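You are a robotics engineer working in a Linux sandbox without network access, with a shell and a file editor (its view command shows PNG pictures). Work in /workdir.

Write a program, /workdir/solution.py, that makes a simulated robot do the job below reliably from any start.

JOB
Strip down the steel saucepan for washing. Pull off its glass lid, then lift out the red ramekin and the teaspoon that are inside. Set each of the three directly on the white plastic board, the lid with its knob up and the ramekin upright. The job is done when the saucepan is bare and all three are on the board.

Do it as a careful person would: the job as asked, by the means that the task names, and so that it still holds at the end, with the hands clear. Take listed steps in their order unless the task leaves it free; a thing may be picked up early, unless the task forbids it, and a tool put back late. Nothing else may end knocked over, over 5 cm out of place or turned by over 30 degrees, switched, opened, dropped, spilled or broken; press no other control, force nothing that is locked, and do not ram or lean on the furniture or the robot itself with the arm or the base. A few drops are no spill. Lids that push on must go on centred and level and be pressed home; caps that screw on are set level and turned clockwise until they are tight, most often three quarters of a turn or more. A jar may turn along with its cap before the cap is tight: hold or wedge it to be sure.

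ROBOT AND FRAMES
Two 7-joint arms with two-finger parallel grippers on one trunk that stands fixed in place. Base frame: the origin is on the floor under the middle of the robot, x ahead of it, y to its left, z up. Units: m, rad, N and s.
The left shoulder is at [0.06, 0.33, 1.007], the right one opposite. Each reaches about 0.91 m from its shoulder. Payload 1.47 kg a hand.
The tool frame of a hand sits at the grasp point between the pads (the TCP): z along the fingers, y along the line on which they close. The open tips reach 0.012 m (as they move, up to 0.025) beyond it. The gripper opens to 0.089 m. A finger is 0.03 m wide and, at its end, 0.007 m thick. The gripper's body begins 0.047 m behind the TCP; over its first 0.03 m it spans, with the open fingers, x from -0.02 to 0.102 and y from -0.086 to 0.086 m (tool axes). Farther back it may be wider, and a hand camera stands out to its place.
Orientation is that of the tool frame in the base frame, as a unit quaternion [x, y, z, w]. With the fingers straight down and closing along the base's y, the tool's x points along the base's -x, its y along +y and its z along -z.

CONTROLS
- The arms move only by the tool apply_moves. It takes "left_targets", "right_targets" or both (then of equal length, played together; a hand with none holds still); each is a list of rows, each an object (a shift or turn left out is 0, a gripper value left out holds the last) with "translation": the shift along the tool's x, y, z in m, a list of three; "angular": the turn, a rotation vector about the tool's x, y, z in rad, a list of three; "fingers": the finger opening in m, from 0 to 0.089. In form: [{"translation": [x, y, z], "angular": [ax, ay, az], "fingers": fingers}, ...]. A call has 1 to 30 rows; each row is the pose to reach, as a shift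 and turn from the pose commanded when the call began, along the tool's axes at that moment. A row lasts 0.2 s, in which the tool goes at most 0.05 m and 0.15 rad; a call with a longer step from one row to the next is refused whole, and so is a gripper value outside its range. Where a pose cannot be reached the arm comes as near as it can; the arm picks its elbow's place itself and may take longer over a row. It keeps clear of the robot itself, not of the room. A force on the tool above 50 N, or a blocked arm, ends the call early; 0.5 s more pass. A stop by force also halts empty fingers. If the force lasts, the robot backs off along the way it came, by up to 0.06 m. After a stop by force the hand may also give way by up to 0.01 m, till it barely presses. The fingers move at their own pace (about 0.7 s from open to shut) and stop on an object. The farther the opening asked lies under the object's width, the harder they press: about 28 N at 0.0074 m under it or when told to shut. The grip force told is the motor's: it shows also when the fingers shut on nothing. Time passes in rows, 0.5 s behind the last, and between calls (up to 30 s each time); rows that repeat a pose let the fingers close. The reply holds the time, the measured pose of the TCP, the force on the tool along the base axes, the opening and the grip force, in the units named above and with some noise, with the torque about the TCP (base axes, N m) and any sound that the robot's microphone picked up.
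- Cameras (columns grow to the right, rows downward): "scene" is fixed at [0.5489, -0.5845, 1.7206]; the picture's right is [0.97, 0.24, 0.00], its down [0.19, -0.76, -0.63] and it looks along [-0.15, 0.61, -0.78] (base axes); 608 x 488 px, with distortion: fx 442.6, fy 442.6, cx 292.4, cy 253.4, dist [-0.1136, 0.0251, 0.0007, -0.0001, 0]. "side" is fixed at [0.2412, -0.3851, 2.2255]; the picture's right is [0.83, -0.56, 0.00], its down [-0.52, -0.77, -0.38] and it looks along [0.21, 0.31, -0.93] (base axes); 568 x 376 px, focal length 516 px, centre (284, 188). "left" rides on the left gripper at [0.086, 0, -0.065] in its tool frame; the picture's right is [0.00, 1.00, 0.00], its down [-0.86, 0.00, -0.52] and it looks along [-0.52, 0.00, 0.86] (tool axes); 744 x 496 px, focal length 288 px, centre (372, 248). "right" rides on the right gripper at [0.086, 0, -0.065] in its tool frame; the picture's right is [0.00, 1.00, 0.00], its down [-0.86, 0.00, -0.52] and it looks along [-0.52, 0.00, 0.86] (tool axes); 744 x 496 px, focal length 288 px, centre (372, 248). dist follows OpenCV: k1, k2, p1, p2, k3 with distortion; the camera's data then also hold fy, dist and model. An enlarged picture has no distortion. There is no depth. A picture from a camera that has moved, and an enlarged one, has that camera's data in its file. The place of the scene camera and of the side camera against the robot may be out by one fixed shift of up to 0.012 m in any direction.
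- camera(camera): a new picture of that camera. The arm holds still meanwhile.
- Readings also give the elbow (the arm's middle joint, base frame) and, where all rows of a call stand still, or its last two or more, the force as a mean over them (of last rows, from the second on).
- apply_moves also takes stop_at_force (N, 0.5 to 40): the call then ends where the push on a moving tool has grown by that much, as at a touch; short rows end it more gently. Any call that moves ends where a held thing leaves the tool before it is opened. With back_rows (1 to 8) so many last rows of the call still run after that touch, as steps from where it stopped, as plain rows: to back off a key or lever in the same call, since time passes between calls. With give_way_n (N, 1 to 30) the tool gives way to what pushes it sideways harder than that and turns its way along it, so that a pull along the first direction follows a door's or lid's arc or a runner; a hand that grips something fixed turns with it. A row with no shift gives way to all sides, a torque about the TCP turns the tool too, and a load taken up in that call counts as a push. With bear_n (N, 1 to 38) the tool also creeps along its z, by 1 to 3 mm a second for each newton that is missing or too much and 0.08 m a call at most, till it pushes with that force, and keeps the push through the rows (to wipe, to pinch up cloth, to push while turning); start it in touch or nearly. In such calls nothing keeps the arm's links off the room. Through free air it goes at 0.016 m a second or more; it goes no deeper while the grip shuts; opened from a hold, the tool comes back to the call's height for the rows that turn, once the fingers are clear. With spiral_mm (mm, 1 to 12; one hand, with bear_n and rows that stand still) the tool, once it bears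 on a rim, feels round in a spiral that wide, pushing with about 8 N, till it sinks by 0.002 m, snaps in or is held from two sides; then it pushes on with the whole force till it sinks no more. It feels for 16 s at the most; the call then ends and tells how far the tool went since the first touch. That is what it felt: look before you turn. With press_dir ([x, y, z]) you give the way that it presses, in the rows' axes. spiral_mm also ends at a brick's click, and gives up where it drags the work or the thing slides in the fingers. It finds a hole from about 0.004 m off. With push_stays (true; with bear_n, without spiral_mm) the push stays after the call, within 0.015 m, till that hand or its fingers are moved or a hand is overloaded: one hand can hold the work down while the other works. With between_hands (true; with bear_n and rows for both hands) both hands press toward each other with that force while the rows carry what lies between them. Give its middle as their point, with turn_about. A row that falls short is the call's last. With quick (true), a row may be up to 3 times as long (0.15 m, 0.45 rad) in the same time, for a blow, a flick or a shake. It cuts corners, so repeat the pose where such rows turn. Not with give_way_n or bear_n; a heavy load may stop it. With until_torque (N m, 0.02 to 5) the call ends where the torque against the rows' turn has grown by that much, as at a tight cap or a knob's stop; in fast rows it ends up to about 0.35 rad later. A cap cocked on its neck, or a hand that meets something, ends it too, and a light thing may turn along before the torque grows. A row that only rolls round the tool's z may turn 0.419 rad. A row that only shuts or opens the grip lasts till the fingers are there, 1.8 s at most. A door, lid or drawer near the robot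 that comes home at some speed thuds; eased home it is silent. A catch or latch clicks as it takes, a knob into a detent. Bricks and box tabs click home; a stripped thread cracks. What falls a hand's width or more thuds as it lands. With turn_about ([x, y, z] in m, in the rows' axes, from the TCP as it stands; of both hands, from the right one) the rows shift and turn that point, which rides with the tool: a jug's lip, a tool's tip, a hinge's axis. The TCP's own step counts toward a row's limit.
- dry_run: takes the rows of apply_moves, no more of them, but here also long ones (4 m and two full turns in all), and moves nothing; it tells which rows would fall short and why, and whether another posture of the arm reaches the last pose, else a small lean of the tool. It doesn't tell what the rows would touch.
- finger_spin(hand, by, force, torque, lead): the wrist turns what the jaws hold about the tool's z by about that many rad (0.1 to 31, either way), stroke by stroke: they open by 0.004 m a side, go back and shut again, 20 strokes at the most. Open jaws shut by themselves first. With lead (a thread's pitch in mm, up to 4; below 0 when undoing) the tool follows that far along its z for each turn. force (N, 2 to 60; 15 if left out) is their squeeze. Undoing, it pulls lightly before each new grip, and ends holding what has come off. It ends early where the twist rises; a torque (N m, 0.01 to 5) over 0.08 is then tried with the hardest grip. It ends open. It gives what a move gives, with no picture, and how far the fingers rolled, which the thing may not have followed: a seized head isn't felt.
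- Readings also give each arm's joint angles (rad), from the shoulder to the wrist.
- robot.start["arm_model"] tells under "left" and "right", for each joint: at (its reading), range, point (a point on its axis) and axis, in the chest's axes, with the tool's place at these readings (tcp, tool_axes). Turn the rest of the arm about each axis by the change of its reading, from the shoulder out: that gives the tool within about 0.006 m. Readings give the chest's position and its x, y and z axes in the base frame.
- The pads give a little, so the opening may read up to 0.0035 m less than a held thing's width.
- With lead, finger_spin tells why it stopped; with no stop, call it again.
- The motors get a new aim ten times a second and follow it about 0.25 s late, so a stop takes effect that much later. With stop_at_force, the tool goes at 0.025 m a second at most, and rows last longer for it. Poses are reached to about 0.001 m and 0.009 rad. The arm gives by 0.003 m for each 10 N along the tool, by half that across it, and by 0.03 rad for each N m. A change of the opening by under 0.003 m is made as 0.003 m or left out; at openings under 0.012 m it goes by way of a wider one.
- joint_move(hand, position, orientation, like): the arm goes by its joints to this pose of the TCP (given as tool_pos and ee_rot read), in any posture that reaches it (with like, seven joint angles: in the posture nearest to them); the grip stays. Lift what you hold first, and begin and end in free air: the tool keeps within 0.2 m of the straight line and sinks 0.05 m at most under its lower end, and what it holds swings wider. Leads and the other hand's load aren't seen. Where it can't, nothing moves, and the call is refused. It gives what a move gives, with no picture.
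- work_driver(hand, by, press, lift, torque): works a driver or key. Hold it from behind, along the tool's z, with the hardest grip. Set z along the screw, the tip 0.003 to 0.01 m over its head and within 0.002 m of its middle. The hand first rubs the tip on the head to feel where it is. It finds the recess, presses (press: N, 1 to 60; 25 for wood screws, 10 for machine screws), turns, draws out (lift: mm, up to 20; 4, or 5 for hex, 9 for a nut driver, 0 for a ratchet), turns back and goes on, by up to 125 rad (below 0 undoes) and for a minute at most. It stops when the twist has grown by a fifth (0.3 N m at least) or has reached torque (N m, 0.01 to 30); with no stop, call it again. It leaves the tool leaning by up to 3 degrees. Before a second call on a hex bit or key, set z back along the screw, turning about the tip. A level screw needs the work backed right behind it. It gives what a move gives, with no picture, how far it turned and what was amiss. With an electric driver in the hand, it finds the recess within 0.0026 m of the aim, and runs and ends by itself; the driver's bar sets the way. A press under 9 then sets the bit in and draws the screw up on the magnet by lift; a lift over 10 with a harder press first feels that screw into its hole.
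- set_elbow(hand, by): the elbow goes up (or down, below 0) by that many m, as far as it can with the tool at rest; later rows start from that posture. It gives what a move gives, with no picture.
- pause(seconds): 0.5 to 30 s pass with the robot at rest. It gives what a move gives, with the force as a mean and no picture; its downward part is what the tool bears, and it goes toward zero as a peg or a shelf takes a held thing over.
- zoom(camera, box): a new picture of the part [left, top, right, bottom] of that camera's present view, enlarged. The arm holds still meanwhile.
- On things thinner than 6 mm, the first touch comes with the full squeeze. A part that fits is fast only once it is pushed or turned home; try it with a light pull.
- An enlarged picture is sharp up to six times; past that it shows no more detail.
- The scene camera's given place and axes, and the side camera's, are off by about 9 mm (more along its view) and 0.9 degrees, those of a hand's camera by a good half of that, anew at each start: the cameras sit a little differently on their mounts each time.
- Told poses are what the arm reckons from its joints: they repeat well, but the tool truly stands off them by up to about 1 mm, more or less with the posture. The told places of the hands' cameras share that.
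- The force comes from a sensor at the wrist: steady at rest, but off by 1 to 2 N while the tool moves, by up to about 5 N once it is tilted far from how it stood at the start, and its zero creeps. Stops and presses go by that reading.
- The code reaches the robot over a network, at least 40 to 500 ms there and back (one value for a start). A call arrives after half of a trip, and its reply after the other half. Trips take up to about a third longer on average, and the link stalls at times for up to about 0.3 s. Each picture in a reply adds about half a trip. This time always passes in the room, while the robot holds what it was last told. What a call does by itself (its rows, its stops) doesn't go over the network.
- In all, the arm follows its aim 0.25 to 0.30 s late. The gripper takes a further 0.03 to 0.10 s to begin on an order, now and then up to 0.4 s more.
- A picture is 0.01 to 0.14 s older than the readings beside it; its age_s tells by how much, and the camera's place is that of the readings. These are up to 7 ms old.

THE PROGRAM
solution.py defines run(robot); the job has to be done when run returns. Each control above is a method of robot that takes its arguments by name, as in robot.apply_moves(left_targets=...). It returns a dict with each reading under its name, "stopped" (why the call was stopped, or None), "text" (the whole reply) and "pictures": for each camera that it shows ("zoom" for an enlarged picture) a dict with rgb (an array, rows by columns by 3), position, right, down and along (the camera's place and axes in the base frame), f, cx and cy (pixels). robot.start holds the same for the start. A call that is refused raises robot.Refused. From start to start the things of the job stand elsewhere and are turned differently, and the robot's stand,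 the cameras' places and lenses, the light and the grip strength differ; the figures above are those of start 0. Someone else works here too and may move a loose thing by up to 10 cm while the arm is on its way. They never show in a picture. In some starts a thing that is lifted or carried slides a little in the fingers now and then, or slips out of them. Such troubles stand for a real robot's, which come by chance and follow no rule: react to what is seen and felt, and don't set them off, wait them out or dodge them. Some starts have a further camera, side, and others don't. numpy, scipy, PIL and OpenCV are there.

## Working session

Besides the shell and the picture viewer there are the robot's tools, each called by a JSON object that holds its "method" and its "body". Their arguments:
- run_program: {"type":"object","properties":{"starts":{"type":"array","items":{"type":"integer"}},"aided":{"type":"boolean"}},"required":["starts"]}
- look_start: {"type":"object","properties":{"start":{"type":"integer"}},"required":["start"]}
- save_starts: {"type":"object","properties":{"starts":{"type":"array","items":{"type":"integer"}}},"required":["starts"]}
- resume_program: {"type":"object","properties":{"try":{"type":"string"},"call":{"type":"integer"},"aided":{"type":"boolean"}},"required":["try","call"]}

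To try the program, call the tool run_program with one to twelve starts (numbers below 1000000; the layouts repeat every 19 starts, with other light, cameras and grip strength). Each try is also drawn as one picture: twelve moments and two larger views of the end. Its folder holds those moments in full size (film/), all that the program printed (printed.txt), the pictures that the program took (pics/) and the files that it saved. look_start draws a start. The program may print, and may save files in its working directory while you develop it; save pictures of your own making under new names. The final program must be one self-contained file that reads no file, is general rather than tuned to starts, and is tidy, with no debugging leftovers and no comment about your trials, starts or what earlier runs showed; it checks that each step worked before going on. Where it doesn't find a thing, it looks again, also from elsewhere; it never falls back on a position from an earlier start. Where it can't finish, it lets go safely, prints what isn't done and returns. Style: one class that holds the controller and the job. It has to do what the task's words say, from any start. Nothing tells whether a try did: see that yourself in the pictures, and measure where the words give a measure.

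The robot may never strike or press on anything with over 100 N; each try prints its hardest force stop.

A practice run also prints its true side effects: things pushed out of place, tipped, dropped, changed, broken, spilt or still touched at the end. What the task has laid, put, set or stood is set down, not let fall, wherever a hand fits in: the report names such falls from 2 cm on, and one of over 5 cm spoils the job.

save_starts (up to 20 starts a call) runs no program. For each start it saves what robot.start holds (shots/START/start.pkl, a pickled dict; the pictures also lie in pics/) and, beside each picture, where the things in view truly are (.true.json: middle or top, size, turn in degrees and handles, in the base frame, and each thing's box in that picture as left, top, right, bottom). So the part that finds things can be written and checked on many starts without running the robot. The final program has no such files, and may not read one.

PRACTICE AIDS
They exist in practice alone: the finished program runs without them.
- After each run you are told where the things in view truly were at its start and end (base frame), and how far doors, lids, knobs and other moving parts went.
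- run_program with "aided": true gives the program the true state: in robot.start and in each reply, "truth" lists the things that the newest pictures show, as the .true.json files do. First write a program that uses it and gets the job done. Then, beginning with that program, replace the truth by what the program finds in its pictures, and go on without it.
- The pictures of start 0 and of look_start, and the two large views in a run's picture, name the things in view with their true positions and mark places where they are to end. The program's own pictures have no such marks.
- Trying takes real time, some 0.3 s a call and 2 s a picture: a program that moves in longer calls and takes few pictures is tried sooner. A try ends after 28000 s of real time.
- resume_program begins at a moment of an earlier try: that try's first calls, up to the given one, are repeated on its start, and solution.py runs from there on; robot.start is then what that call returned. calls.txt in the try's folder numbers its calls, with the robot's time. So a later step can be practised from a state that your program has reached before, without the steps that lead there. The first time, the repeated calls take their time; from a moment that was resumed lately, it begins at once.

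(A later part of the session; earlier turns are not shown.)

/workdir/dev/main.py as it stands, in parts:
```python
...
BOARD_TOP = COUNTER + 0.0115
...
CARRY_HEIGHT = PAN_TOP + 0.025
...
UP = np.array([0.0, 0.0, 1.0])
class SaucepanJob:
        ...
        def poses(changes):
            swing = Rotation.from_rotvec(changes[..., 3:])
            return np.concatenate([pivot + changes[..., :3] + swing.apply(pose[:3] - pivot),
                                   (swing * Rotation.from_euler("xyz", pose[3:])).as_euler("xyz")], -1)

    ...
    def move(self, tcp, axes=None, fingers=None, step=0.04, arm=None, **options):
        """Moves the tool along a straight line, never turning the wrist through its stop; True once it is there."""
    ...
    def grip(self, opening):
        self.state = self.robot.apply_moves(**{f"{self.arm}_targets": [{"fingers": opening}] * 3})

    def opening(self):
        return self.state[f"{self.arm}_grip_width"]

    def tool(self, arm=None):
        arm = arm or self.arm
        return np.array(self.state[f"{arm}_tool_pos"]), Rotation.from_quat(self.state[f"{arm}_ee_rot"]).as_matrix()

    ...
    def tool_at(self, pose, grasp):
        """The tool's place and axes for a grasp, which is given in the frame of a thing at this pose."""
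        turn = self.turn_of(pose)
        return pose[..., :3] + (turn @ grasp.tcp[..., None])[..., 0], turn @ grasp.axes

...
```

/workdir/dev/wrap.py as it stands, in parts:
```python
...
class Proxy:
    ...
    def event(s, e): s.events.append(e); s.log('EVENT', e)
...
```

{"method": "run_program", "body": {"starts": [50,51,52,53,54,55,56,57,58,59,60,61]}}

```text
start 50: the program ran to its end; ended at 153 s after 82 calls; force stops 0; side effects: none; picture: runs/021_start50/film.png
truly, at the start (base frame, m): saucepan lid middle [0.513, 0.25, 1.015], turned -90.0 degrees; plastic board middle [0.432, -0.261, 0.905], turned -92.0 degrees; ramekin middle [0.538, 0.25, 0.928], turned -90.0 degrees; teaspoon middle [0.483, 0.248, 0.912], turned -89.0 degrees; saucepan middle [0.513, 0.167, 0.949], turned -90.0 degrees; wire clamp bow middle [0.742, -0.067, 1.021], slid to 0.0015 (shut 0.0, open 0.009); wooden jar lid middle [0.75, -0.1, 1.021], turned to -0.0 degrees (shut 0.0, open 125.0); heap of mustard middle [0.695, -0.157, 0.927]; wire clamp lever middle [0.741, -0.063, 0.982], turned to -0.0 degrees (shut 0.0, open 155.0); little mustard dish middle [0.695, -0.157, 0.918], turned -91.0 degrees
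truly, at the end (base frame, m): saucepan lid middle [0.414, -0.301, 0.94], turned -157.0 degrees; plastic board middle [0.432, -0.261, 0.905], turned -92.0 degrees; ramekin middle [0.368, -0.152, 0.934], turned -76.0 degrees; teaspoon middle [0.516, -0.169, 0.918], turned 97.0 degrees; heap of mustard middle [0.695, -0.157, 0.927]; little mustard dish middle [0.695, -0.157, 0.918], turned -91.0 degrees; wooden jar lid middle [0.75, -0.1, 1.021], turned to -0.0 degrees (shut 0.0, open 125.0); wire clamp lever middle [0.741, -0.063, 0.982], turned to -0.0 degrees (shut 0.0, open 155.0); clip-top mustard jar middle [0.75, -0.099, 0.957], turned -76.0 degrees; frankfurter sausage middle [0.75, -0.203, 0.927]; hot dog bun middle [0.756, -0.21, 0.931]
truly, parts that move: wire clamp bow slides from 0 (shut) to 9 (open) mm: 1.5 at the start, 1.5 to 1.5 on the way, 1.5 at the end; wooden jar lid turns from 0 (shut) to 125 (open) degrees: -0 at the start, -0 to -0 on the way, -0 at the end; wire clamp lever turns from 0 (shut) to 155 (open) degrees: -0 at the start, -0 to -0 on the way, -0 at the end; cutlery drawer slides from 0 (shut) to 340 (open) mm: 0 at the start, 0 to 0 on the way, 0 at the end; utensil drawer slides from 0 (shut) to 340 (open) mm: 0 at the start, 0 to 0 on the way, 0 at the end; hob power key slides from 0 (shut) to 2 (open) mm: -0 at the start, -0 to -0 on the way, -0 at the end; wire clamp loop turns from 0 (shut) to 235 (open) degrees: -0.3 at the start, -0.3 to -0.3 on the way, -0.3 at the end
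Done: the saucepan is bare, and lid, ramekin and teaspoon are on the board.
t 153.1 []

start 51: the program ran to its end; ended at 179 s after 81 calls; force stops 0; side effects: none; picture: runs/021_start51/film.png
truly, at the start (base frame, m): saucepan lid middle [0.513, 0.25, 1.015], turned -90.0 degrees; plastic board middle [0.439, -0.229, 0.906], turned -174.0 degrees; ramekin middle [0.538, 0.25, 0.928], turned -90.0 degrees; teaspoon middle [0.483, 0.248, 0.912], turned -89.0 degrees; saucepan middle [0.513, 0.167, 0.949], turned -90.0 degrees; wire clamp bow middle [0.742, -0.067, 1.021], slid to 0.0015 (shut 0.0, open 0.009); wooden jar lid middle [0.75, -0.1, 1.021], turned to -0.0 degrees (shut 0.0, open 125.0); wire clamp lever middle [0.741, -0.063, 0.982], turned to -0.0 degrees (shut 0.0, open 155.0); heap of mustard middle [0.695, -0.156, 0.927]; little mustard dish middle [0.695, -0.157, 0.918], turned -92.0 degrees; clip-top mustard jar middle [0.75, -0.099, 0.957], turned -76.0 degrees
truly, at the end (base frame, m): saucepan lid middle [0.483, -0.204, 0.941], turned -171.0 degrees; plastic board middle [0.439, -0.229, 0.906], turned -174.0 degrees; ramekin middle [0.355, -0.299, 0.934], turned -76.0 degrees; teaspoon middle [0.32, -0.189, 0.918], turned 144.0 degrees; heap of mustard middle [0.698, -0.146, 0.927]; wooden jar lid middle [0.75, -0.1, 1.021], turned to -0.0 degrees (shut 0.0, open 125.0); wire clamp bow middle [0.742, -0.067, 1.021], slid to 0.0015 (shut 0.0, open 0.009); little mustard dish middle [0.697, -0.146, 0.918], turned -113.0 degrees; wire clamp loop middle [0.742, -0.068, 1.005], turned to -0.5 degrees (shut 0.0, open 235.0); wire clamp lever middle [0.741, -0.063, 0.982], turned to -0.0 degrees (shut 0.0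, open 155.0); clip-top mustard jar middle [0.75, -0.099, 0.957], turned -76.0 degrees; frankfurter sausage middle [0.75, -0.203, 0.927]; hot dog bun middle [0.756, -0.21, 0.931]
truly, parts that move: wire clamp bow slides from 0 (shut) to 9 (open) mm: 1.5 at the start, 1.5 to 1.5 on the way, 1.5 at the end; wooden jar lid turns from 0 (shut) to 125 (open) degrees: -0 at the start, -0 to -0 on the way, -0 at the end; wire clamp lever turns from 0 (shut) to 155 (open) degrees: -0 at the start, -0 to -0 on the way, -0 at the end; cutlery drawer slides from 0 (shut) to 340 (open) mm: 0 at the start, 0 to 0 on the way, 0 at the end; wire clamp loop turns from 0 (shut) to 235 (open) degrees: -0.5 at the start, -0.5 to -0.5 on the way, -0.5 at the end; hob power key slides from 0 (shut) to 2 (open) mm: -0 at the start, -0 to -0 on the way, -0 at the end
Done: the saucepan is bare, and lid, ramekin and teaspoon are on the board.
t 178.0 []

start 52: the program ran to its end; ended at 147 s after 81 calls; force stops 0; side effects: none; picture: runs/021_start52/film.png
truly, at the start (base frame, m): saucepan lid middle [0.563, 0.25, 1.015], turned -90.0 degrees; plastic board middle [0.488, -0.161, 0.906], turned 1.0 degrees; ramekin middle [0.588, 0.25, 0.928], turned -90.0 degrees; teaspoon middle [0.533, 0.248, 0.912], turned -89.0 degrees; saucepan middle [0.563, 0.167, 0.949], turned -90.0 degrees
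truly, at the end (base frame, m): saucepan lid middle [0.529, -0.168, 0.941], turned -102.0 degrees; plastic board middle [0.488, -0.162, 0.906], turned 1.0 degrees; ramekin middle [0.384, -0.229, 0.934], turned -100.0 degrees; teaspoon middle [0.392, -0.078, 0.918], turned -166.0 degrees; wire clamp bow middle [0.792, -0.067, 1.021], slid to 0.0015 (shut 0.0, open 0.009); wooden jar lid middle [0.8, -0.1, 1.021], turned to -0.0 degrees (shut 0.0, open 125.0); wire clamp loop middle [0.792, -0.068, 1.005], turned to -0.5 degrees (shut 0.0, open 235.0); heap of mustard middle [0.745, -0.156, 0.927]; wire clamp lever middle [0.791, -0.063, 0.982], turned to -0.0 degrees (shut 0.0, open 155.0); little mustard dish middle [0.745, -0.157, 0.918], turned -94.0 degrees; clip-top mustard jar middle [0.8, -0.099, 0.957], turned -76.0 degrees; saucepan middle [0.563, 0.167, 0.949], turned -90.0 degrees; utensil drawer middle [0.556, -0.2, 0.768], slid to 0.0 (shut 0.0, open 0.34); frankfurter sausage middle [0.8, -0.203, 0.927]; hot dog bun middle [0.806, -0.21, 0.931]
truly, parts that move: cutlery drawer slides from 0 (shut) to 340 (open) mm: 0 at the start, 0 to 0 on the way, 0 at the end; wire clamp bow slides from 0 (shut) to 9 (open) mm: 1.5 at the start, 1.5 to 1.5 on the way, 1.5 at the end; wire clamp lever turns from 0 (shut) to 155 (open) degrees: -0 at the start, -0 to -0 on the way, -0 at the end; wooden jar lid turns from 0 (shut) to 125 (open) degrees: -0 at the start, -0 to -0 on the way, -0 at the end; wire clamp loop turns from 0 (shut) to 235 (open) degrees: -0.5 at the start, -0.5 to -0.5 on the way, -0.5 at the end; utensil drawer slides from 0 (shut) to 340 (open) mm: 0 at the start, 0 to 0 on the way, 0 at the end
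Done: the saucepan is bare, and lid, ramekin and teaspoon are on the board.
t 147.2 []

start 53: the program ran to its end; ended at 149 s after 82 calls; force stops 0; side effects: none; picture: runs/021_start53/film.png
truly, at the start (base frame, m): saucepan lid middle [0.612, 0.2, 1.015], turned -90.0 degrees; plastic board middle [0.508, -0.334, 0.905], turned -99.0 degrees; ramekin middle [0.637, 0.2, 0.928], turned -90.0 degrees; saucepan middle [0.612, 0.117, 0.949], turned -90.0 degrees
truly, at the end (base frame, m): saucepan lid middle [0.476, -0.374, 0.94], turned -129.0 degrees; plastic board middle [0.508, -0.334, 0.905], turned -99.0 degrees; ramekin middle [0.515, -0.231, 0.934], turned -82.0 degrees; teaspoon middle [0.43, -0.218, 0.918], turned 74.0 degrees; heap of mustard middle [0.795, -0.206, 0.927]; little mustard dish middle [0.795, -0.207, 0.918], turned -91.0 degrees; utensil drawer middle [0.606, -0.25, 0.768], slid to 0.0 (shut 0.0, open 0.34); wooden jar lid middle [0.85, -0.15, 1.021], turned to -0.0 degrees (shut 0.0, open 125.0); wire clamp bow middle [0.842, -0.117, 1.021], slid to 0.0015 (shut 0.0, open 0.009)
truly, parts that move: cutlery drawer slides from 0 (shut) to 340 (open) mm: 0 at the start, 0 to 0 on the way, 0 at the end; utensil drawer slides from 0 (shut) to 340 (open) mm: 0 at the start, 0 to 0 on the way, 0 at the end; wooden jar lid turns from 0 (shut) to 125 (open) degrees: -0 at the start, -0 to -0 on the way, -0 at the end; wire clamp bow slides from 0 (shut) to 9 (open) mm: 1.5 at the start, 1.5 to 1.5 on the way, 1.5 at the end; wire clamp lever turns from 0 (shut) to 155 (open) degrees: -0 at the start, -0 to -0 on the way, -0 at the end; hob power key slides from 0 (shut) to 2 (open) mm: -0 at the start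, -0 to -0 on the way, -0 at the end; wire clamp loop turns from 0 (shut) to 235 (open) degrees: -0.3 at the start, -0.3 to -0.3 on the way, -0.3 at the end
Done: the saucepan is bare, and lid, ramekin and teaspoon are on the board.
t 149.1 []

start 54: the program ran to its end; ended at 151 s after 82 calls; force stops 0; side effects: none; picture: runs/021_start54/film.png
truly, at the start (base frame, m): saucepan lid middle [0.513, 0.25, 1.015], turned -90.0 degrees; plastic board middle [0.408, -0.227, 0.905], turned -95.0 degrees; ramekin middle [0.538, 0.25, 0.928], turned -90.0 degrees; teaspoon middle [0.483, 0.248, 0.912], turned -89.0 degrees; saucepan middle [0.513, 0.167, 0.949], turned -90.0 degrees; wire clamp bow middle [0.742, -0.067, 1.021], slid to 0.0015 (shut 0.0, open 0.009); wooden jar lid middle [0.75, -0.1, 1.021], turned to -0.0 degrees (shut 0.0, open 125.0); heap of mustard middle [0.695, -0.157, 0.927]; wire clamp lever middle [0.741, -0.063, 0.982], turned to -0.0 degrees (shut 0.0, open 155.0)
truly, at the end (base frame, m): saucepan lid middle [0.427, -0.276, 0.94], turned -103.0 degrees; plastic board middle [0.408, -0.227, 0.905], turned -95.0 degrees; ramekin middle [0.482, -0.13, 0.934], turned -82.0 degrees; teaspoon middle [0.337, -0.149, 0.918], turned 77.0 degrees; heap of mustard middle [0.695, -0.157, 0.927]; little mustard dish middle [0.695, -0.157, 0.918], turned -91.0 degrees; wooden jar lid middle [0.75, -0.1, 1.021], turned to -0.0 degrees (shut 0.0, open 125.0); wire clamp lever middle [0.741, -0.063, 0.982], turned to -0.0 degrees (shut 0.0, open 155.0); clip-top mustard jar middle [0.75, -0.099, 0.957], turned -76.0 degrees
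truly, parts that move: wire clamp bow slides from 0 (shut) to 9 (open) mm: 1.5 at the start, 1.5 to 1.5 on the way, 1.5 at the end; wooden jar lid turns from 0 (shut) to 125 (open) degrees: -0 at the start, -0 to -0 on the way, -0 at the end; wire clamp lever turns from 0 (shut) to 155 (open) degrees: -0 at the start, -0 to -0 on the way, -0 at the end; cutlery drawer slides from 0 (shut) to 340 (open) mm: 0 at the start, 0 to 0 on the way, 0 at the end; utensil drawer slides from 0 (shut) to 340 (open) mm: 0 at the start, 0 to 0 on the way, 0 at the end; wire clamp loop turns from 0 (shut) to 235 (open) degrees: -0.3 at the start, -0.3 to -0.3 on the way, -0.3 at the end; hob power key slides from 0 (shut) to 2 (open) mm: -0 at the start, -0 to -0 on the way, -0 at the end
Done: the saucepan is bare, and lid, ramekin and teaspoon are on the board.
t 150.3 []

start 55: the program ran to its end; ended at 195 s after 111 calls; force stops 0; side effects: none; picture: runs/021_start55/film.png
truly, at the start (base frame, m): saucepan lid middle [0.563, 0.25, 1.015], turned -90.0 degrees; plastic board middle [0.493, -0.222, 0.906], turned 172.0 degrees; ramekin middle [0.588, 0.25, 0.928], turned -90.0 degrees; teaspoon middle [0.533, 0.248, 0.912], turned -89.0 degrees; saucepan middle [0.563, 0.167, 0.949], turned -90.0 degrees
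truly, at the end (base frame, m): saucepan lid middle [0.532, -0.239, 0.941], turned -119.0 degrees; plastic board middle [0.493, -0.222, 0.906], turned 172.0 degrees; ramekin middle [0.382, -0.272, 0.934], turned -110.0 degrees; teaspoon middle [0.415, -0.131, 0.918], turned 6.0 degrees; heap of mustard middle [0.745, -0.156, 0.927]; wire clamp bow middle [0.792, -0.067, 1.021], slid to 0.0015 (shut 0.0, open 0.009); wooden jar lid middle [0.8, -0.1, 1.021], turned to -0.0 degrees (shut 0.0, open 125.0); little mustard dish middle [0.745, -0.157, 0.918], turned -96.0 degrees; wire clamp loop middle [0.792, -0.068, 1.005], turned to -0.5 degrees (shut 0.0, open 235.0); wire clamp lever middle [0.791, -0.063, 0.982], turned to -0.0 degrees (shut 0.0, open 155.0); clip-top mustard jar middle [0.8, -0.099, 0.957], turned -76.0 degrees; frankfurter sausage middle [0.8, -0.203, 0.927]; hot dog bun middle [0.806, -0.21, 0.931]
truly, parts that move: cutlery drawer slides from 0 (shut) to 340 (open) mm: 0 at the start, 0 to 0 on the way, 0 at the end; wire clamp bow slides from 0 (shut) to 9 (open) mm: 1.5 at the start, 1.5 to 1.5 on the way, 1.5 at the end; wooden jar lid turns from 0 (shut) to 125 (open) degrees: -0 at the start, -0 to -0 on the way, -0 at the end; wire clamp lever turns from 0 (shut) to 155 (open) degrees: -0 at the start, -0 to -0 on the way, -0 at the end; utensil drawer slides from 0 (shut) to 340 (open) mm: 0 at the start, 0 to 0 on the way, 0 at the end; wire clamp loop turns from 0 (shut) to 235 (open) degrees: -0.5 at the start, -0.5 to -0.5 on the way, -0.5 at the end; hob power key slides from 0 (shut) to 2 (open) mm: -0 at the start, -0 to -0 on the way, -0 at the end
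Done: the saucepan is bare, and lid, ramekin and teaspoon are on the board.
t 195.0 ['stop:d pose is now the measured one', 'pick failed ramekin', 'pick failed spoon']

start 56: the program ran to its end; ended at 157 s after 82 calls; force stops 0; side effects: none; picture: runs/021_start56/film.png
truly, at the start (base frame, m): saucepan lid middle [0.513, 0.25, 1.015], turned -90.0 degrees; plastic board middle [0.456, -0.202, 0.906], turned -179.0 degrees; ramekin middle [0.538, 0.25, 0.928], turned -90.0 degrees; teaspoon middle [0.483, 0.248, 0.912], turned -89.0 degrees; saucepan middle [0.513, 0.167, 0.949], turned -90.0 degrees; wire clamp bow middle [0.742, -0.067, 1.021], slid to 0.0015 (shut 0.0, open 0.009); wooden jar lid middle [0.75, -0.1, 1.021], turned to -0.0 degrees (shut 0.0, open 125.0); heap of mustard middle [0.695, -0.156, 0.927]; little mustard dish middle [0.695, -0.157, 0.918], turned -92.0 degrees; wire clamp lever middle [0.741, -0.063, 0.982], turned to -0.0 degrees (shut 0.0, open 155.0)
truly, at the end (base frame, m): saucepan lid middle [0.496, -0.184, 0.941], turned 167.0 degrees; plastic board middle [0.456, -0.202, 0.906], turned -179.0 degrees; ramekin middle [0.349, -0.139, 0.934], turned -97.0 degrees; teaspoon middle [0.336, -0.264, 0.918], turned 53.0 degrees; wire clamp bow middle [0.742, -0.067, 1.021], slid to 0.0015 (shut 0.0, open 0.009); wooden jar lid middle [0.75, -0.1, 1.021], turned to -0.0 degrees (shut 0.0, open 125.0); heap of mustard middle [0.695, -0.157, 0.927]; wire clamp loop middle [0.742, -0.068, 1.005], turned to -0.5 degrees (shut 0.0, open 235.0); little mustard dish middle [0.695, -0.157, 0.918], turned -96.0 degrees; wire clamp lever middle [0.741, -0.063, 0.982], turned to -0.0 degrees (shut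 0.0, open 155.0); clip-top mustard jar middle [0.75, -0.099, 0.957], turned -76.0 degrees; frankfurter sausage middle [0.75, -0.203, 0.927]; hot dog bun middle [0.756, -0.21, 0.931]; burlap cloth middle [0.764, -0.121, 0.901], its own corners [[0.567, -0.014, 0.901], [0.717, -0.341, 0.901], [0.962, -0.228, 0.901], [0.815, 0.1, 0.901]], 100% lying open; saucepan middle [0.513, 0.167, 0.949], turned -90.0 degrees
truly, parts that move: wire clamp bow slides from 0 (shut) to 9 (open) mm: 1.5 at the start, 1.5 to 1.5 on the way, 1.5 at the end; wooden jar lid turns from 0 (shut) to 125 (open) degrees: -0 at the start, -0 to -0 on the way, -0 at the end; wire clamp lever turns from 0 (shut) to 155 (open) degrees: -0 at the start, -0 to -0 on the way, -0 at the end; cutlery drawer slides from 0 (shut) to 340 (open) mm: 0 at the start, 0 to 0 on the way, 0 at the end; utensil drawer slides from 0 (shut) to 340 (open) mm: 0 at the start, 0 to 0 on the way, 0 at the end; wire clamp loop turns from 0 (shut) to 235 (open) degrees: -0.5 at the start, -0.5 to -0.5 on the way, -0.5 at the end
Done: the saucepan is bare, and lid, ramekin and teaspoon are on the board.
t 156.8 []

start 57: the program ran to its end; ended at 139 s after 81 calls; force stops 0; side effects: none; picture: runs/021_start57/film.png
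truly, at the start (base frame, m): saucepan lid middle [0.563, 0.25, 1.015], turned -90.0 degrees; plastic board middle [0.487, -0.167, 0.906], turned -6.0 degrees; ramekin middle [0.588, 0.25, 0.928], turned -90.0 degrees; teaspoon middle [0.533, 0.248, 0.912], turned -89.0 degrees; saucepan middle [0.563, 0.167, 0.949], turned -90.0 degrees; wire clamp bow middle [0.792, -0.067, 1.021], slid to 0.0015 (shut 0.0, open 0.009)
truly, at the end (base frame, m): saucepan lid middle [0.531, -0.181, 0.941], turned -126.0 degrees; plastic board middle [0.488, -0.168, 0.906], turned -6.0 degrees; ramekin middle [0.38, -0.222, 0.934], turned -79.0 degrees; teaspoon middle [0.398, -0.075, 0.918], turned -175.0 degrees; wire clamp bow middle [0.792, -0.067, 1.021], slid to 0.0015 (shut 0.0, open 0.009); wooden jar lid middle [0.8, -0.1, 1.021], turned to -0.0 degrees (shut 0.0, open 125.0); wire clamp loop middle [0.792, -0.068, 1.005], turned to -0.5 degrees (shut 0.0, open 235.0); heap of mustard middle [0.744, -0.156, 0.927]; little mustard dish middle [0.744, -0.157, 0.918], turned -98.0 degrees; wire clamp lever middle [0.791, -0.063, 0.982], turned to -0.0 degrees (shut 0.0, open 155.0); clip-top mustard jar middle [0.8, -0.099, 0.957], turned -76.0 degrees; utensil drawer middle [0.556, -0.2, 0.768], slid to 0.0 (shut 0.0, open 0.34); saucepan middle [0.563, 0.167, 0.949], turned -90.0 degrees; frankfurter sausage middle [0.8, -0.203, 0.927]; hot dog bun middle [0.806, -0.21, 0.931]
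truly, parts that move: wire clamp bow slides from 0 (shut) to 9 (open) mm: 1.5 at the start, 1.5 to 1.5 on the way, 1.5 at the end; cutlery drawer slides from 0 (shut) to 340 (open) mm: 0 at the start, 0 to 0 on the way, 0 at the end; wire clamp loop turns from 0 (shut) to 235 (open) degrees: -0.5 at the start, -0.5 to -0.5 on the way, -0.5 at the end; wooden jar lid turns from 0 (shut) to 125 (open) degrees: -0 at the start, -0 to -0 on the way, -0 at the end; wire clamp lever turns from 0 (shut) to 155 (open) degrees: -0 at the start, -0 to -0 on the way, -0 at the end; utensil drawer slides from 0 (shut) to 340 (open) mm: 0 at the start, 0 to 0 on the way, 0 at the end
Done: the saucepan is bare, and lid, ramekin and teaspoon are on the board.
t 139.2 []

start 58: the program ran to its end; ended at 151 s after 81 calls; force stops 0; side effects: none; picture: runs/021_start58/film.png
truly, at the start (base frame, m): saucepan lid middle [0.513, 0.25, 1.015], turned -90.0 degrees; plastic board middle [0.452, -0.179, 0.906], turned 177.0 degrees; ramekin middle [0.538, 0.25, 0.928], turned -90.0 degrees; teaspoon middle [0.483, 0.248, 0.912], turned -89.0 degrees; saucepan middle [0.513, 0.167, 0.949], turned -90.0 degrees
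truly, at the end (base frame, m): saucepan lid middle [0.492, -0.187, 0.941], turned -103.0 degrees; plastic board middle [0.452, -0.179, 0.906], turned 177.0 degrees; ramekin middle [0.343, -0.235, 0.934], turned -119.0 degrees; teaspoon middle [0.369, -0.084, 0.918], turned -172.0 degrees; wire clamp bow middle [0.742, -0.067, 1.021], slid to 0.0015 (shut 0.0, open 0.009); wooden jar lid middle [0.75, -0.1, 1.021], turned to -0.0 degrees (shut 0.0, open 125.0); wire clamp loop middle [0.742, -0.068, 1.005], turned to -0.5 degrees (shut 0.0, open 235.0); heap of mustard middle [0.695, -0.157, 0.927]; little mustard dish middle [0.695, -0.157, 0.918], turned -98.0 degrees; wire clamp lever middle [0.741, -0.063, 0.982], turned to -0.0 degrees (shut 0.0, open 155.0); clip-top mustard jar middle [0.75, -0.099, 0.957], turned -76.0 degrees; utensil drawer middle [0.506, -0.2, 0.768], slid to 0.0 (shut 0.0, open 0.34); frankfurter sausage middle [0.75, -0.203, 0.927]; saucepan middle [0.513, 0.167, 0.949], turned -90.0 degrees; hot dog bun middle [0.756, -0.21, 0.931]; burlap cloth middle [0.764, -0.121, 0.901], its own corners [[0.567, -0.014, 0.901], [0.717, -0.341, 0.901], [0.962, -0.228, 0.901], [0.815, 0.1, 0.901]], 100% lying open
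truly, parts that move: cutlery drawer slides from 0 (shut) to 340 (open) mm: 0 at the start, 0 to 0 on the way, 0 at the end; wooden jar lid turns from 0 (shut) to 125 (open) degrees: -0 at the start, -0 to -0 on the way, -0 at the end; wire clamp lever turns from 0 (shut) to 155 (open) degrees: -0 at the start, -0 to -0 on the way, -0 at the end; utensil drawer slides from 0 (shut) to 340 (open) mm: 0 at the start, 0 to 0 on the way, 0 at the end; wire clamp bow slides from 0 (shut) to 9 (open) mm: 1.5 at the start, 1.5 to 1.5 on the way, 1.5 at the end; wire clamp loop turns from 0 (shut) to 235 (open) degrees: -0.5 at the start, -0.5 to -0.5 on the way, -0.5 at the end
Done: the saucepan is bare, and lid, ramekin and teaspoon are on the board.
t 150.5 []

start 59: the program ran to its end; ended at 188 s after 81 calls; force stops 0; side effects: none; picture: runs/021_start59/film.png
truly, at the start (base frame, m): saucepan lid middle [0.563, 0.3, 1.015], turned -90.0 degrees; plastic board middle [0.464, -0.247, 0.905], turned -85.0 degrees; ramekin middle [0.588, 0.3, 0.928], turned -90.0 degrees; teaspoon middle [0.533, 0.298, 0.912], turned -89.0 degrees; saucepan middle [0.563, 0.217, 0.949], turned -90.0 degrees
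truly, at the end (base frame, m): saucepan lid middle [0.454, -0.291, 0.94], turned -121.0 degrees; plastic board middle [0.464, -0.247, 0.905], turned -85.0 degrees; ramekin middle [0.391, -0.15, 0.934], turned -54.0 degrees; teaspoon middle [0.543, -0.163, 0.918], turned 105.0 degrees; heap of mustard middle [0.745, -0.107, 0.927]; little mustard dish middle [0.745, -0.107, 0.918], turned -91.0 degrees; wooden jar lid middle [0.8, -0.05, 1.021], turned to -0.0 degrees (shut 0.0, open 125.0); frankfurter sausage middle [0.8, -0.153, 0.927]
truly, parts that move: cutlery drawer slides from 0 (shut) to 340 (open) mm: 0 at the start, 0 to 0 on the way, 0 at the end; utensil drawer slides from 0 (shut) to 340 (open) mm: 0 at the start, 0 to 0 on the way, 0 at the end; wooden jar lid turns from 0 (shut) to 125 (open) degrees: -0 at the start, -0 to -0 on the way, -0 at the end; wire clamp bow slides from 0 (shut) to 9 (open) mm: 1.5 at the start, 1.5 to 1.5 on the way, 1.5 at the end; wire clamp lever turns from 0 (shut) to 155 (open) degrees: -0 at the start, -0 to -0 on the way, -0 at the end; hob power key slides from 0 (shut) to 2 (open) mm: -0 at the start, -0 to -0 on the way, -0 at the end; wire clamp loop turns from 0 (shut) to 235 (open) degrees: -0.3 at the start, -0.3 to -0.3 on the way, -0.3 at the end
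Done: the saucepan is bare, and lid, ramekin and teaspoon are on the board.
t 187.0 []

start 60: the program ran to its end; ended at 154 s after 81 calls; force stops 0; side effects: none; picture: runs/021_start60/film.png
truly, at the start (base frame, m): saucepan lid middle [0.563, 0.25, 1.015], turned -90.0 degrees; plastic board middle [0.487, -0.183, 0.906], turned 175.0 degrees; ramekin middle [0.588, 0.25, 0.928], turned -90.0 degrees; teaspoon middle [0.533, 0.248, 0.912], turned -89.0 degrees; wire clamp bow middle [0.792, -0.067, 1.021], slid to 0.0015 (shut 0.0, open 0.009); saucepan middle [0.563, 0.167, 0.949], turned -90.0 degrees; heap of mustard middle [0.745, -0.156, 0.927]; wooden jar lid middle [0.8, -0.1, 1.021], turned to -0.0 degrees (shut 0.0, open 125.0)
truly, at the end (base frame, m): saucepan lid middle [0.533, -0.21, 0.941], turned -162.0 degrees; plastic board middle [0.487, -0.183, 0.906], turned 175.0 degrees; ramekin middle [0.381, -0.24, 0.934], turned -40.0 degrees; teaspoon middle [0.416, -0.098, 0.918], turned -172.0 degrees; wire clamp bow middle [0.792, -0.067, 1.021], slid to 0.0015 (shut 0.0, open 0.009); wooden jar lid middle [0.8, -0.1, 1.021], turned to -0.0 degrees (shut 0.0, open 125.0); heap of mustard middle [0.745, -0.156, 0.927]; wire clamp loop middle [0.792, -0.068, 1.005], turned to -0.5 degrees (shut 0.0, open 235.0); little mustard dish middle [0.745, -0.157, 0.918], turned -94.0 degrees; wire clamp lever middle [0.791, -0.063, 0.982], turned to -0.0 degrees (shut 0.0, open 155.0); clip-top mustard jar middle [0.8, -0.099, 0.957], turned -76.0 degrees; utensil drawer middle [0.556, -0.2, 0.768], slid to 0.0 (shut 0.0, open 0.34); frankfurter sausage middle [0.8, -0.203, 0.927]; saucepan middle [0.563, 0.167,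 0.949], turned -90.0 degrees; hot dog bun middle [0.806, -0.21, 0.931]
truly, parts that move: wire clamp bow slides from 0 (shut) to 9 (open) mm: 1.5 at the start, 1.5 to 1.5 on the way, 1.5 at the end; wooden jar lid turns from 0 (shut) to 125 (open) degrees: -0 at the start, -0 to -0 on the way, -0 at the end; cutlery drawer slides from 0 (shut) to 340 (open) mm: 0 at the start, 0 to 0 on the way, 0 at the end; wire clamp lever turns from 0 (shut) to 155 (open) degrees: -0 at the start, -0 to -0 on the way, -0 at the end; utensil drawer slides from 0 (shut) to 340 (open) mm: 0 at the start, 0 to 0 on the way, 0 at the end; wire clamp loop turns from 0 (shut) to 235 (open) degrees: -0.5 at the start, -0.5 to -0.5 on the way, -0.5 at the end
Done: the saucepan is bare, and lid, ramekin and teaspoon are on the board.
t 154.0 []

start 61: the program ran to its end; ended at 171 s after 82 calls; force stops 0; side effects: none; picture: runs/021_start61/film.png
truly, at the start (base frame, m): saucepan lid middle [0.513, 0.2, 1.015], turned -90.0 degrees; plastic board middle [0.42, -0.331, 0.905], turned 87.0 degrees; ramekin middle [0.538, 0.2, 0.928], turned -90.0 degrees; teaspoon middle [0.483, 0.198, 0.912], turned -89.0 degrees; saucepan middle [0.513, 0.117, 0.949], turned -90.0 degrees
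truly, at the end (base frame, m): saucepan lid middle [0.414, -0.376, 0.94], turned -126.0 degrees; plastic board middle [0.42, -0.331, 0.905], turned 87.0 degrees; ramekin middle [0.483, -0.235, 0.934], turned -70.0 degrees; teaspoon middle [0.334, -0.232, 0.918], turned 82.0 degrees; heap of mustard middle [0.695, -0.207, 0.927]; little mustard dish middle [0.695, -0.207, 0.918], turned -91.0 degrees; wooden jar lid middle [0.75, -0.15, 1.021], turned to -0.0 degrees (shut 0.0, open 125.0); wire clamp lever middle [0.741, -0.113, 0.982], turned to -0.0 degrees (shut 0.0, open 155.0); frankfurter sausage middle [0.75, -0.253, 0.927]; hot dog bun middle [0.756, -0.26, 0.931]; clip-top mustard jar middle [0.75, -0.149, 0.957], turned -76.0 degrees
truly, parts that move: cutlery drawer slides from 0 (shut) to 340 (open) mm: 0 at the start, 0 to 0 on the way, 0 at the end; wooden jar lid turns from 0 (shut) to 125 (open) degrees: -0 at the start, -0 to -0 on the way, -0 at the end; utensil drawer slides from 0 (shut) to 340 (open) mm: 0 at the start, 0 to 0 on the way, 0 at the end; wire clamp lever turns from 0 (shut) to 155 (open) degrees: -0 at the start, -0 to -0 on the way, -0 at the end; hob power key slides from 0 (shut) to 2 (open) mm: -0 at the start, -0 to -0 on the way, -0 at the end; wire clamp bow slides from 0 (shut) to 9 (open) mm: 1.5 at the start, 1.5 to 1.5 on the way, 1.5 at the end; wire clamp loop turns from 0 (shut) to 235 (open) degrees: -0.3 at the start, -0.3 to -0.3 on the way, -0.3 at the end
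Done: the saucepan is bare, and lid, ramekin and teaspoon are on the board.
t 170.0 []
```

```bash
cd /workdir && grep -n -B3 -A4 "EVENT stop" runs/021_start55/log.txt | cut -c1-170; grep -E "follow (ramekin|spoon)|grasp|EVENT|hold" runs/021_start55/log.txt | cut -c1-150
```

```text
71-  66.0 #40    apply l 7 [0.5512, 0.2543, 0.9559] F [0.0, 0.1, 0.3] w 0.0199 q [0.4, 0.2, -0.4, 1.9, 0.4, 1.3, -1.7]  
72-  67.4 #41    apply l 3 [0.5517, 0.2543, 0.9572] F [1.0, -0.1, 2.3] w 0.0101 q [0.4, 0.2, -0.4, 1.9, 0.4, 1.2, -1.7]  
73-  68.8 #42    apply l 6 [0.5524, 0.2541, 1.0285] F [0.1, -0.3, 0.0] w 0.0 q [0.4, 0.2, -0.4, 1.7, 0.4, 1.4, -1.6] row 4 (left hand): the held thing left the tool;  
74:  68.8 #42 EVENT stop:d pose is now the measured one
75-  70.0 #43    apply l 3 [0.5525, 0.2542, 1.0284] F [0.0, -0.1, 0.2] w 0.0 q [0.4, 0.2, -0.4, 1.7, 0.4, 1.4, -1.6]  
76-  71.0 #44    apply l 2 [0.5521, 0.2546, 1.0604] F [0.0, -0.3, 0.2] w 0.0 q [0.4, 0.1, -0.4, 1.6, 0.4, 1.5, -1.6]  
77-  72.0 #45    apply l 2 [0.5136, 0.2599, 1.128] F [0.3, -0.3, -0.3] w 0.0 q [0.4, 0.0, -0.4, 1.6, 0.3, 1.7, -1.5]  
78-  72.0 #45 EVENT pick failed ramekin
  12.8 #9 grasp lid left [-10.  38.  -0.] [-0.0067  0.0011  0.0627] reach 0.226 clear 0.037
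  12.8 #9 grasp lid left [-6. 38.  0.] [-0.0067  0.0007  0.0627] reach 0.221 clear 0.036
  30.4 #20 hold lid match 0.92 shift [-0. -0. -0.] tilt 0.2 true None 
  34.6 #22 hold lid match 0.90 shift [-0. -0.  0.] tilt 0.2 true None 
  52.3 #33 follow ramekin True match 0.99 [0.5876 0.2507 0.9058 0.     0.     0.    ] err 
  52.3 #33 grasp ramekin left [-67.  17.  -6.] [-0.037  -0.0085  0.0508] reach 0.128 clear 0.010
  52.3 #33 grasp ramekin left [-85.  18.  -8.] [-0.0372  0.0043  0.0506] reach 0.093 clear 0.011
  57.4 #35 follow ramekin True match 0.99 [0.5885 0.2505 0.9053 0.     0.     0.    ] err 
  63.5 #39 follow ramekin True match 0.99 [0.5886 0.2504 0.9058 0.     0.     0.    ] err 
  68.8 #42 EVENT stop:d pose is now the measured one
  72.0 #45 EVENT pick failed ramekin
  79.2 #50 follow ramekin True match 0.99 [0.5847 0.2511 0.9057 0.     0.     0.    ] err 
  79.2 #50 grasp ramekin left [-34.  16.  -7.] [-0.0263 -0.0271  0.051 ] reach 0.168 clear 0.008
  79.2 #50 grasp ramekin left [-34.  17.  -7.] [-0.0264 -0.0267  0.0508] reach 0.172 clear 0.008
  81.9 #52 follow ramekin True match 0.99 [0.5858 0.2499 0.9071 0.     0.     0.    ] err 
  88.8 #56 follow ramekin True match 0.99 [0.5856 0.2497 0.9069 0.     0.     0.    ] err 
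 100.1 #61 hold ramekin match 0.95 shift [ -1. -10.  -6.] tilt 14.2 true None 
 103.8 #63 hold ramekin match 0.92 shift [-0. -0. -0.] tilt 0.3 true None 
 118.5 #72 follow ramekin True match 0.98 [ 0.3807 -0.2724  0.9088  0.      0.      0.    ] err 
 121.4 #74 follow spoon True match 0.63 [0.5332 0.2493 0.905  0.     0.     1.6019] err 
 121.4 #74 grasp spoon left [92. 16. 14.] [ 0.0014 -0.0057  0.0304] reach 0.050 clear 0.006
 121.4 #74 grasp spoon left [92. 17. 16.] [ 0.0048 -0.0064  0.0302] reach 0.051 clear 0.007
 128.2 #76 follow spoon True match 0.62 [0.5335 0.2501 0.905  0.     0.     1.6104] err 
 136.3 #80 follow spoon False match 0.06 [0.5335 0.2501 0.905  0.     0.     1.6104] err 
 139.4 #82 EVENT pick failed spoon
 144.0 #85 follow ramekin True match 0.98 [ 0.3806 -0.2721  0.9084  0.      0.      0.    ] err 
 147.0 #87 follow spoon True match 0.83 [0.5556 0.2463 0.905  0.     0.     1.7247] err 
 147.0 #87 grasp spoon left [-81.  14.  -0.] [ 0.0084 -0.      0.0313] reach 0.100 clear 0.009
 147.0 #87 grasp spoon left [-81.  14.  -0.] [ 0.0106 -0.0001  0.0313] reach 0.100 clear 0.009
 152.8 #89 follow spoon True match 0.51 [0.5526 0.2506 0.905  0.     0.     1.7938] err 
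 160.8 #93 follow spoon True match 0.42 [0.5531 0.2497 0.905  0.     0.     1.7691] err 
 175.0 #100 hold spoon match -1.00 shift [0. 0. 0.] tilt 0.4 true None 
 178.8 #102 hold spoon match -1.00 shift [0. 0. 0.] tilt 0.2 true None 
 195.0 #111 follow ramekin True match 0.98 [ 0.3809 -0.2722  0.9084  0.      0.      0.    ] err 
 195.0 #111 follow spoon True match 0.93 [ 0.4152 -0.1311  0.9115  0.      0.      3.2336] err 
```

View /workdir/runs/021_start55/film.png

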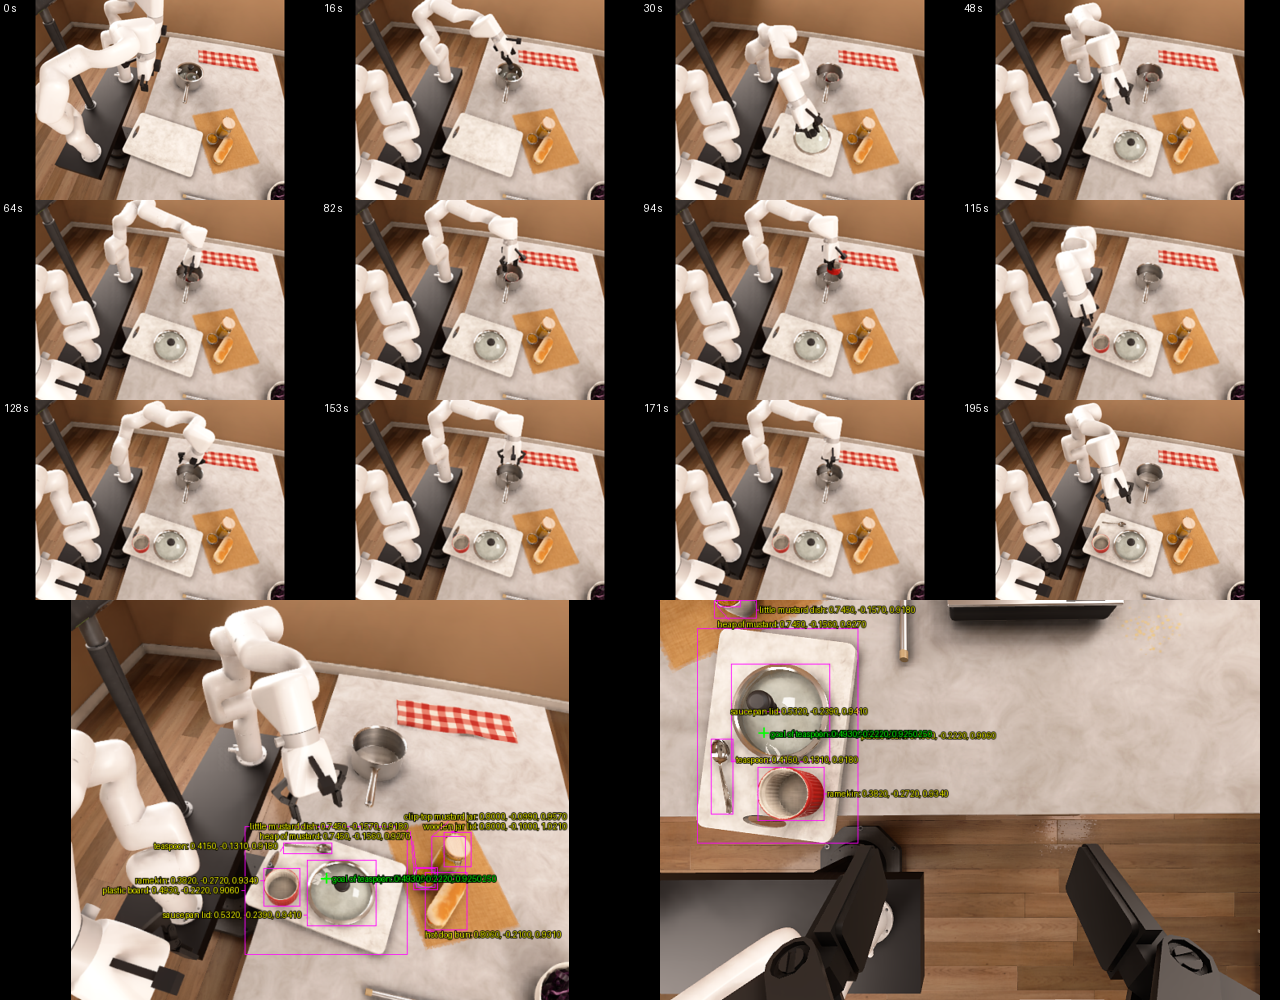

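```bash
cd /workdir && cat > dev/drop.py <<'E'

PLAN = {(0.487, -0.167): ('lid', 0.0), (0.452, -0.179): ('lid', 0.12), (0.464, -0.247): ('ramekin', 0.0), (0.487, -0.183): ('ramekin', 0.55),
        (0.42, -0.331): ('spoon', 0.0), (0.442, -0.241): ('spoon', 0.3), (0.437, -0.283): ('spoon', 0.6), (0.485, -0.177): ('spoon', 0.9),
        (0.551, -0.162): ('lid', 0.6), (0.499, -0.137): ('ramekin', 0.95), (0.435, -0.177): ('lid', 0.3), (0.486, -0.164): ('ramekin', 0.2)}
class Drop(Dev):
    dropped = False
    def set_down(s, name, spot, wary):
        b = s.poses['board'][:2]; key = min(PLAN, key=lambda k: np.linalg.norm(b - k)); what, share = PLAN[key]
        if what == name and not s.dropped:
            s.dropped = True
            tcp, axes = s.tool_at(spot, s.held); tcp = tcp + UP * (CARRY_HEIGHT - BOARD_TOP); here = s.tool()[0]
            if share: s.move(here + share * (tcp - here), step=0.025)
            s.grip(s.opening() + 0.012); s.grip(0.0); s.robot.event('DROP %s %s w %.3f' % (name, share, s.opening()))
            return False
        return super().set_down(name, spot, wary)
def run(robot):
    p = Proxy(robot)
    try: Drop(p).run()
    except Exception: print(traceback.format_exc()[-700:])
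    print('t', p.t, p.events)
E
cat dev/main.py dev/wrap.py dev/drop.py > solution.py
```

```text
(no output)
```

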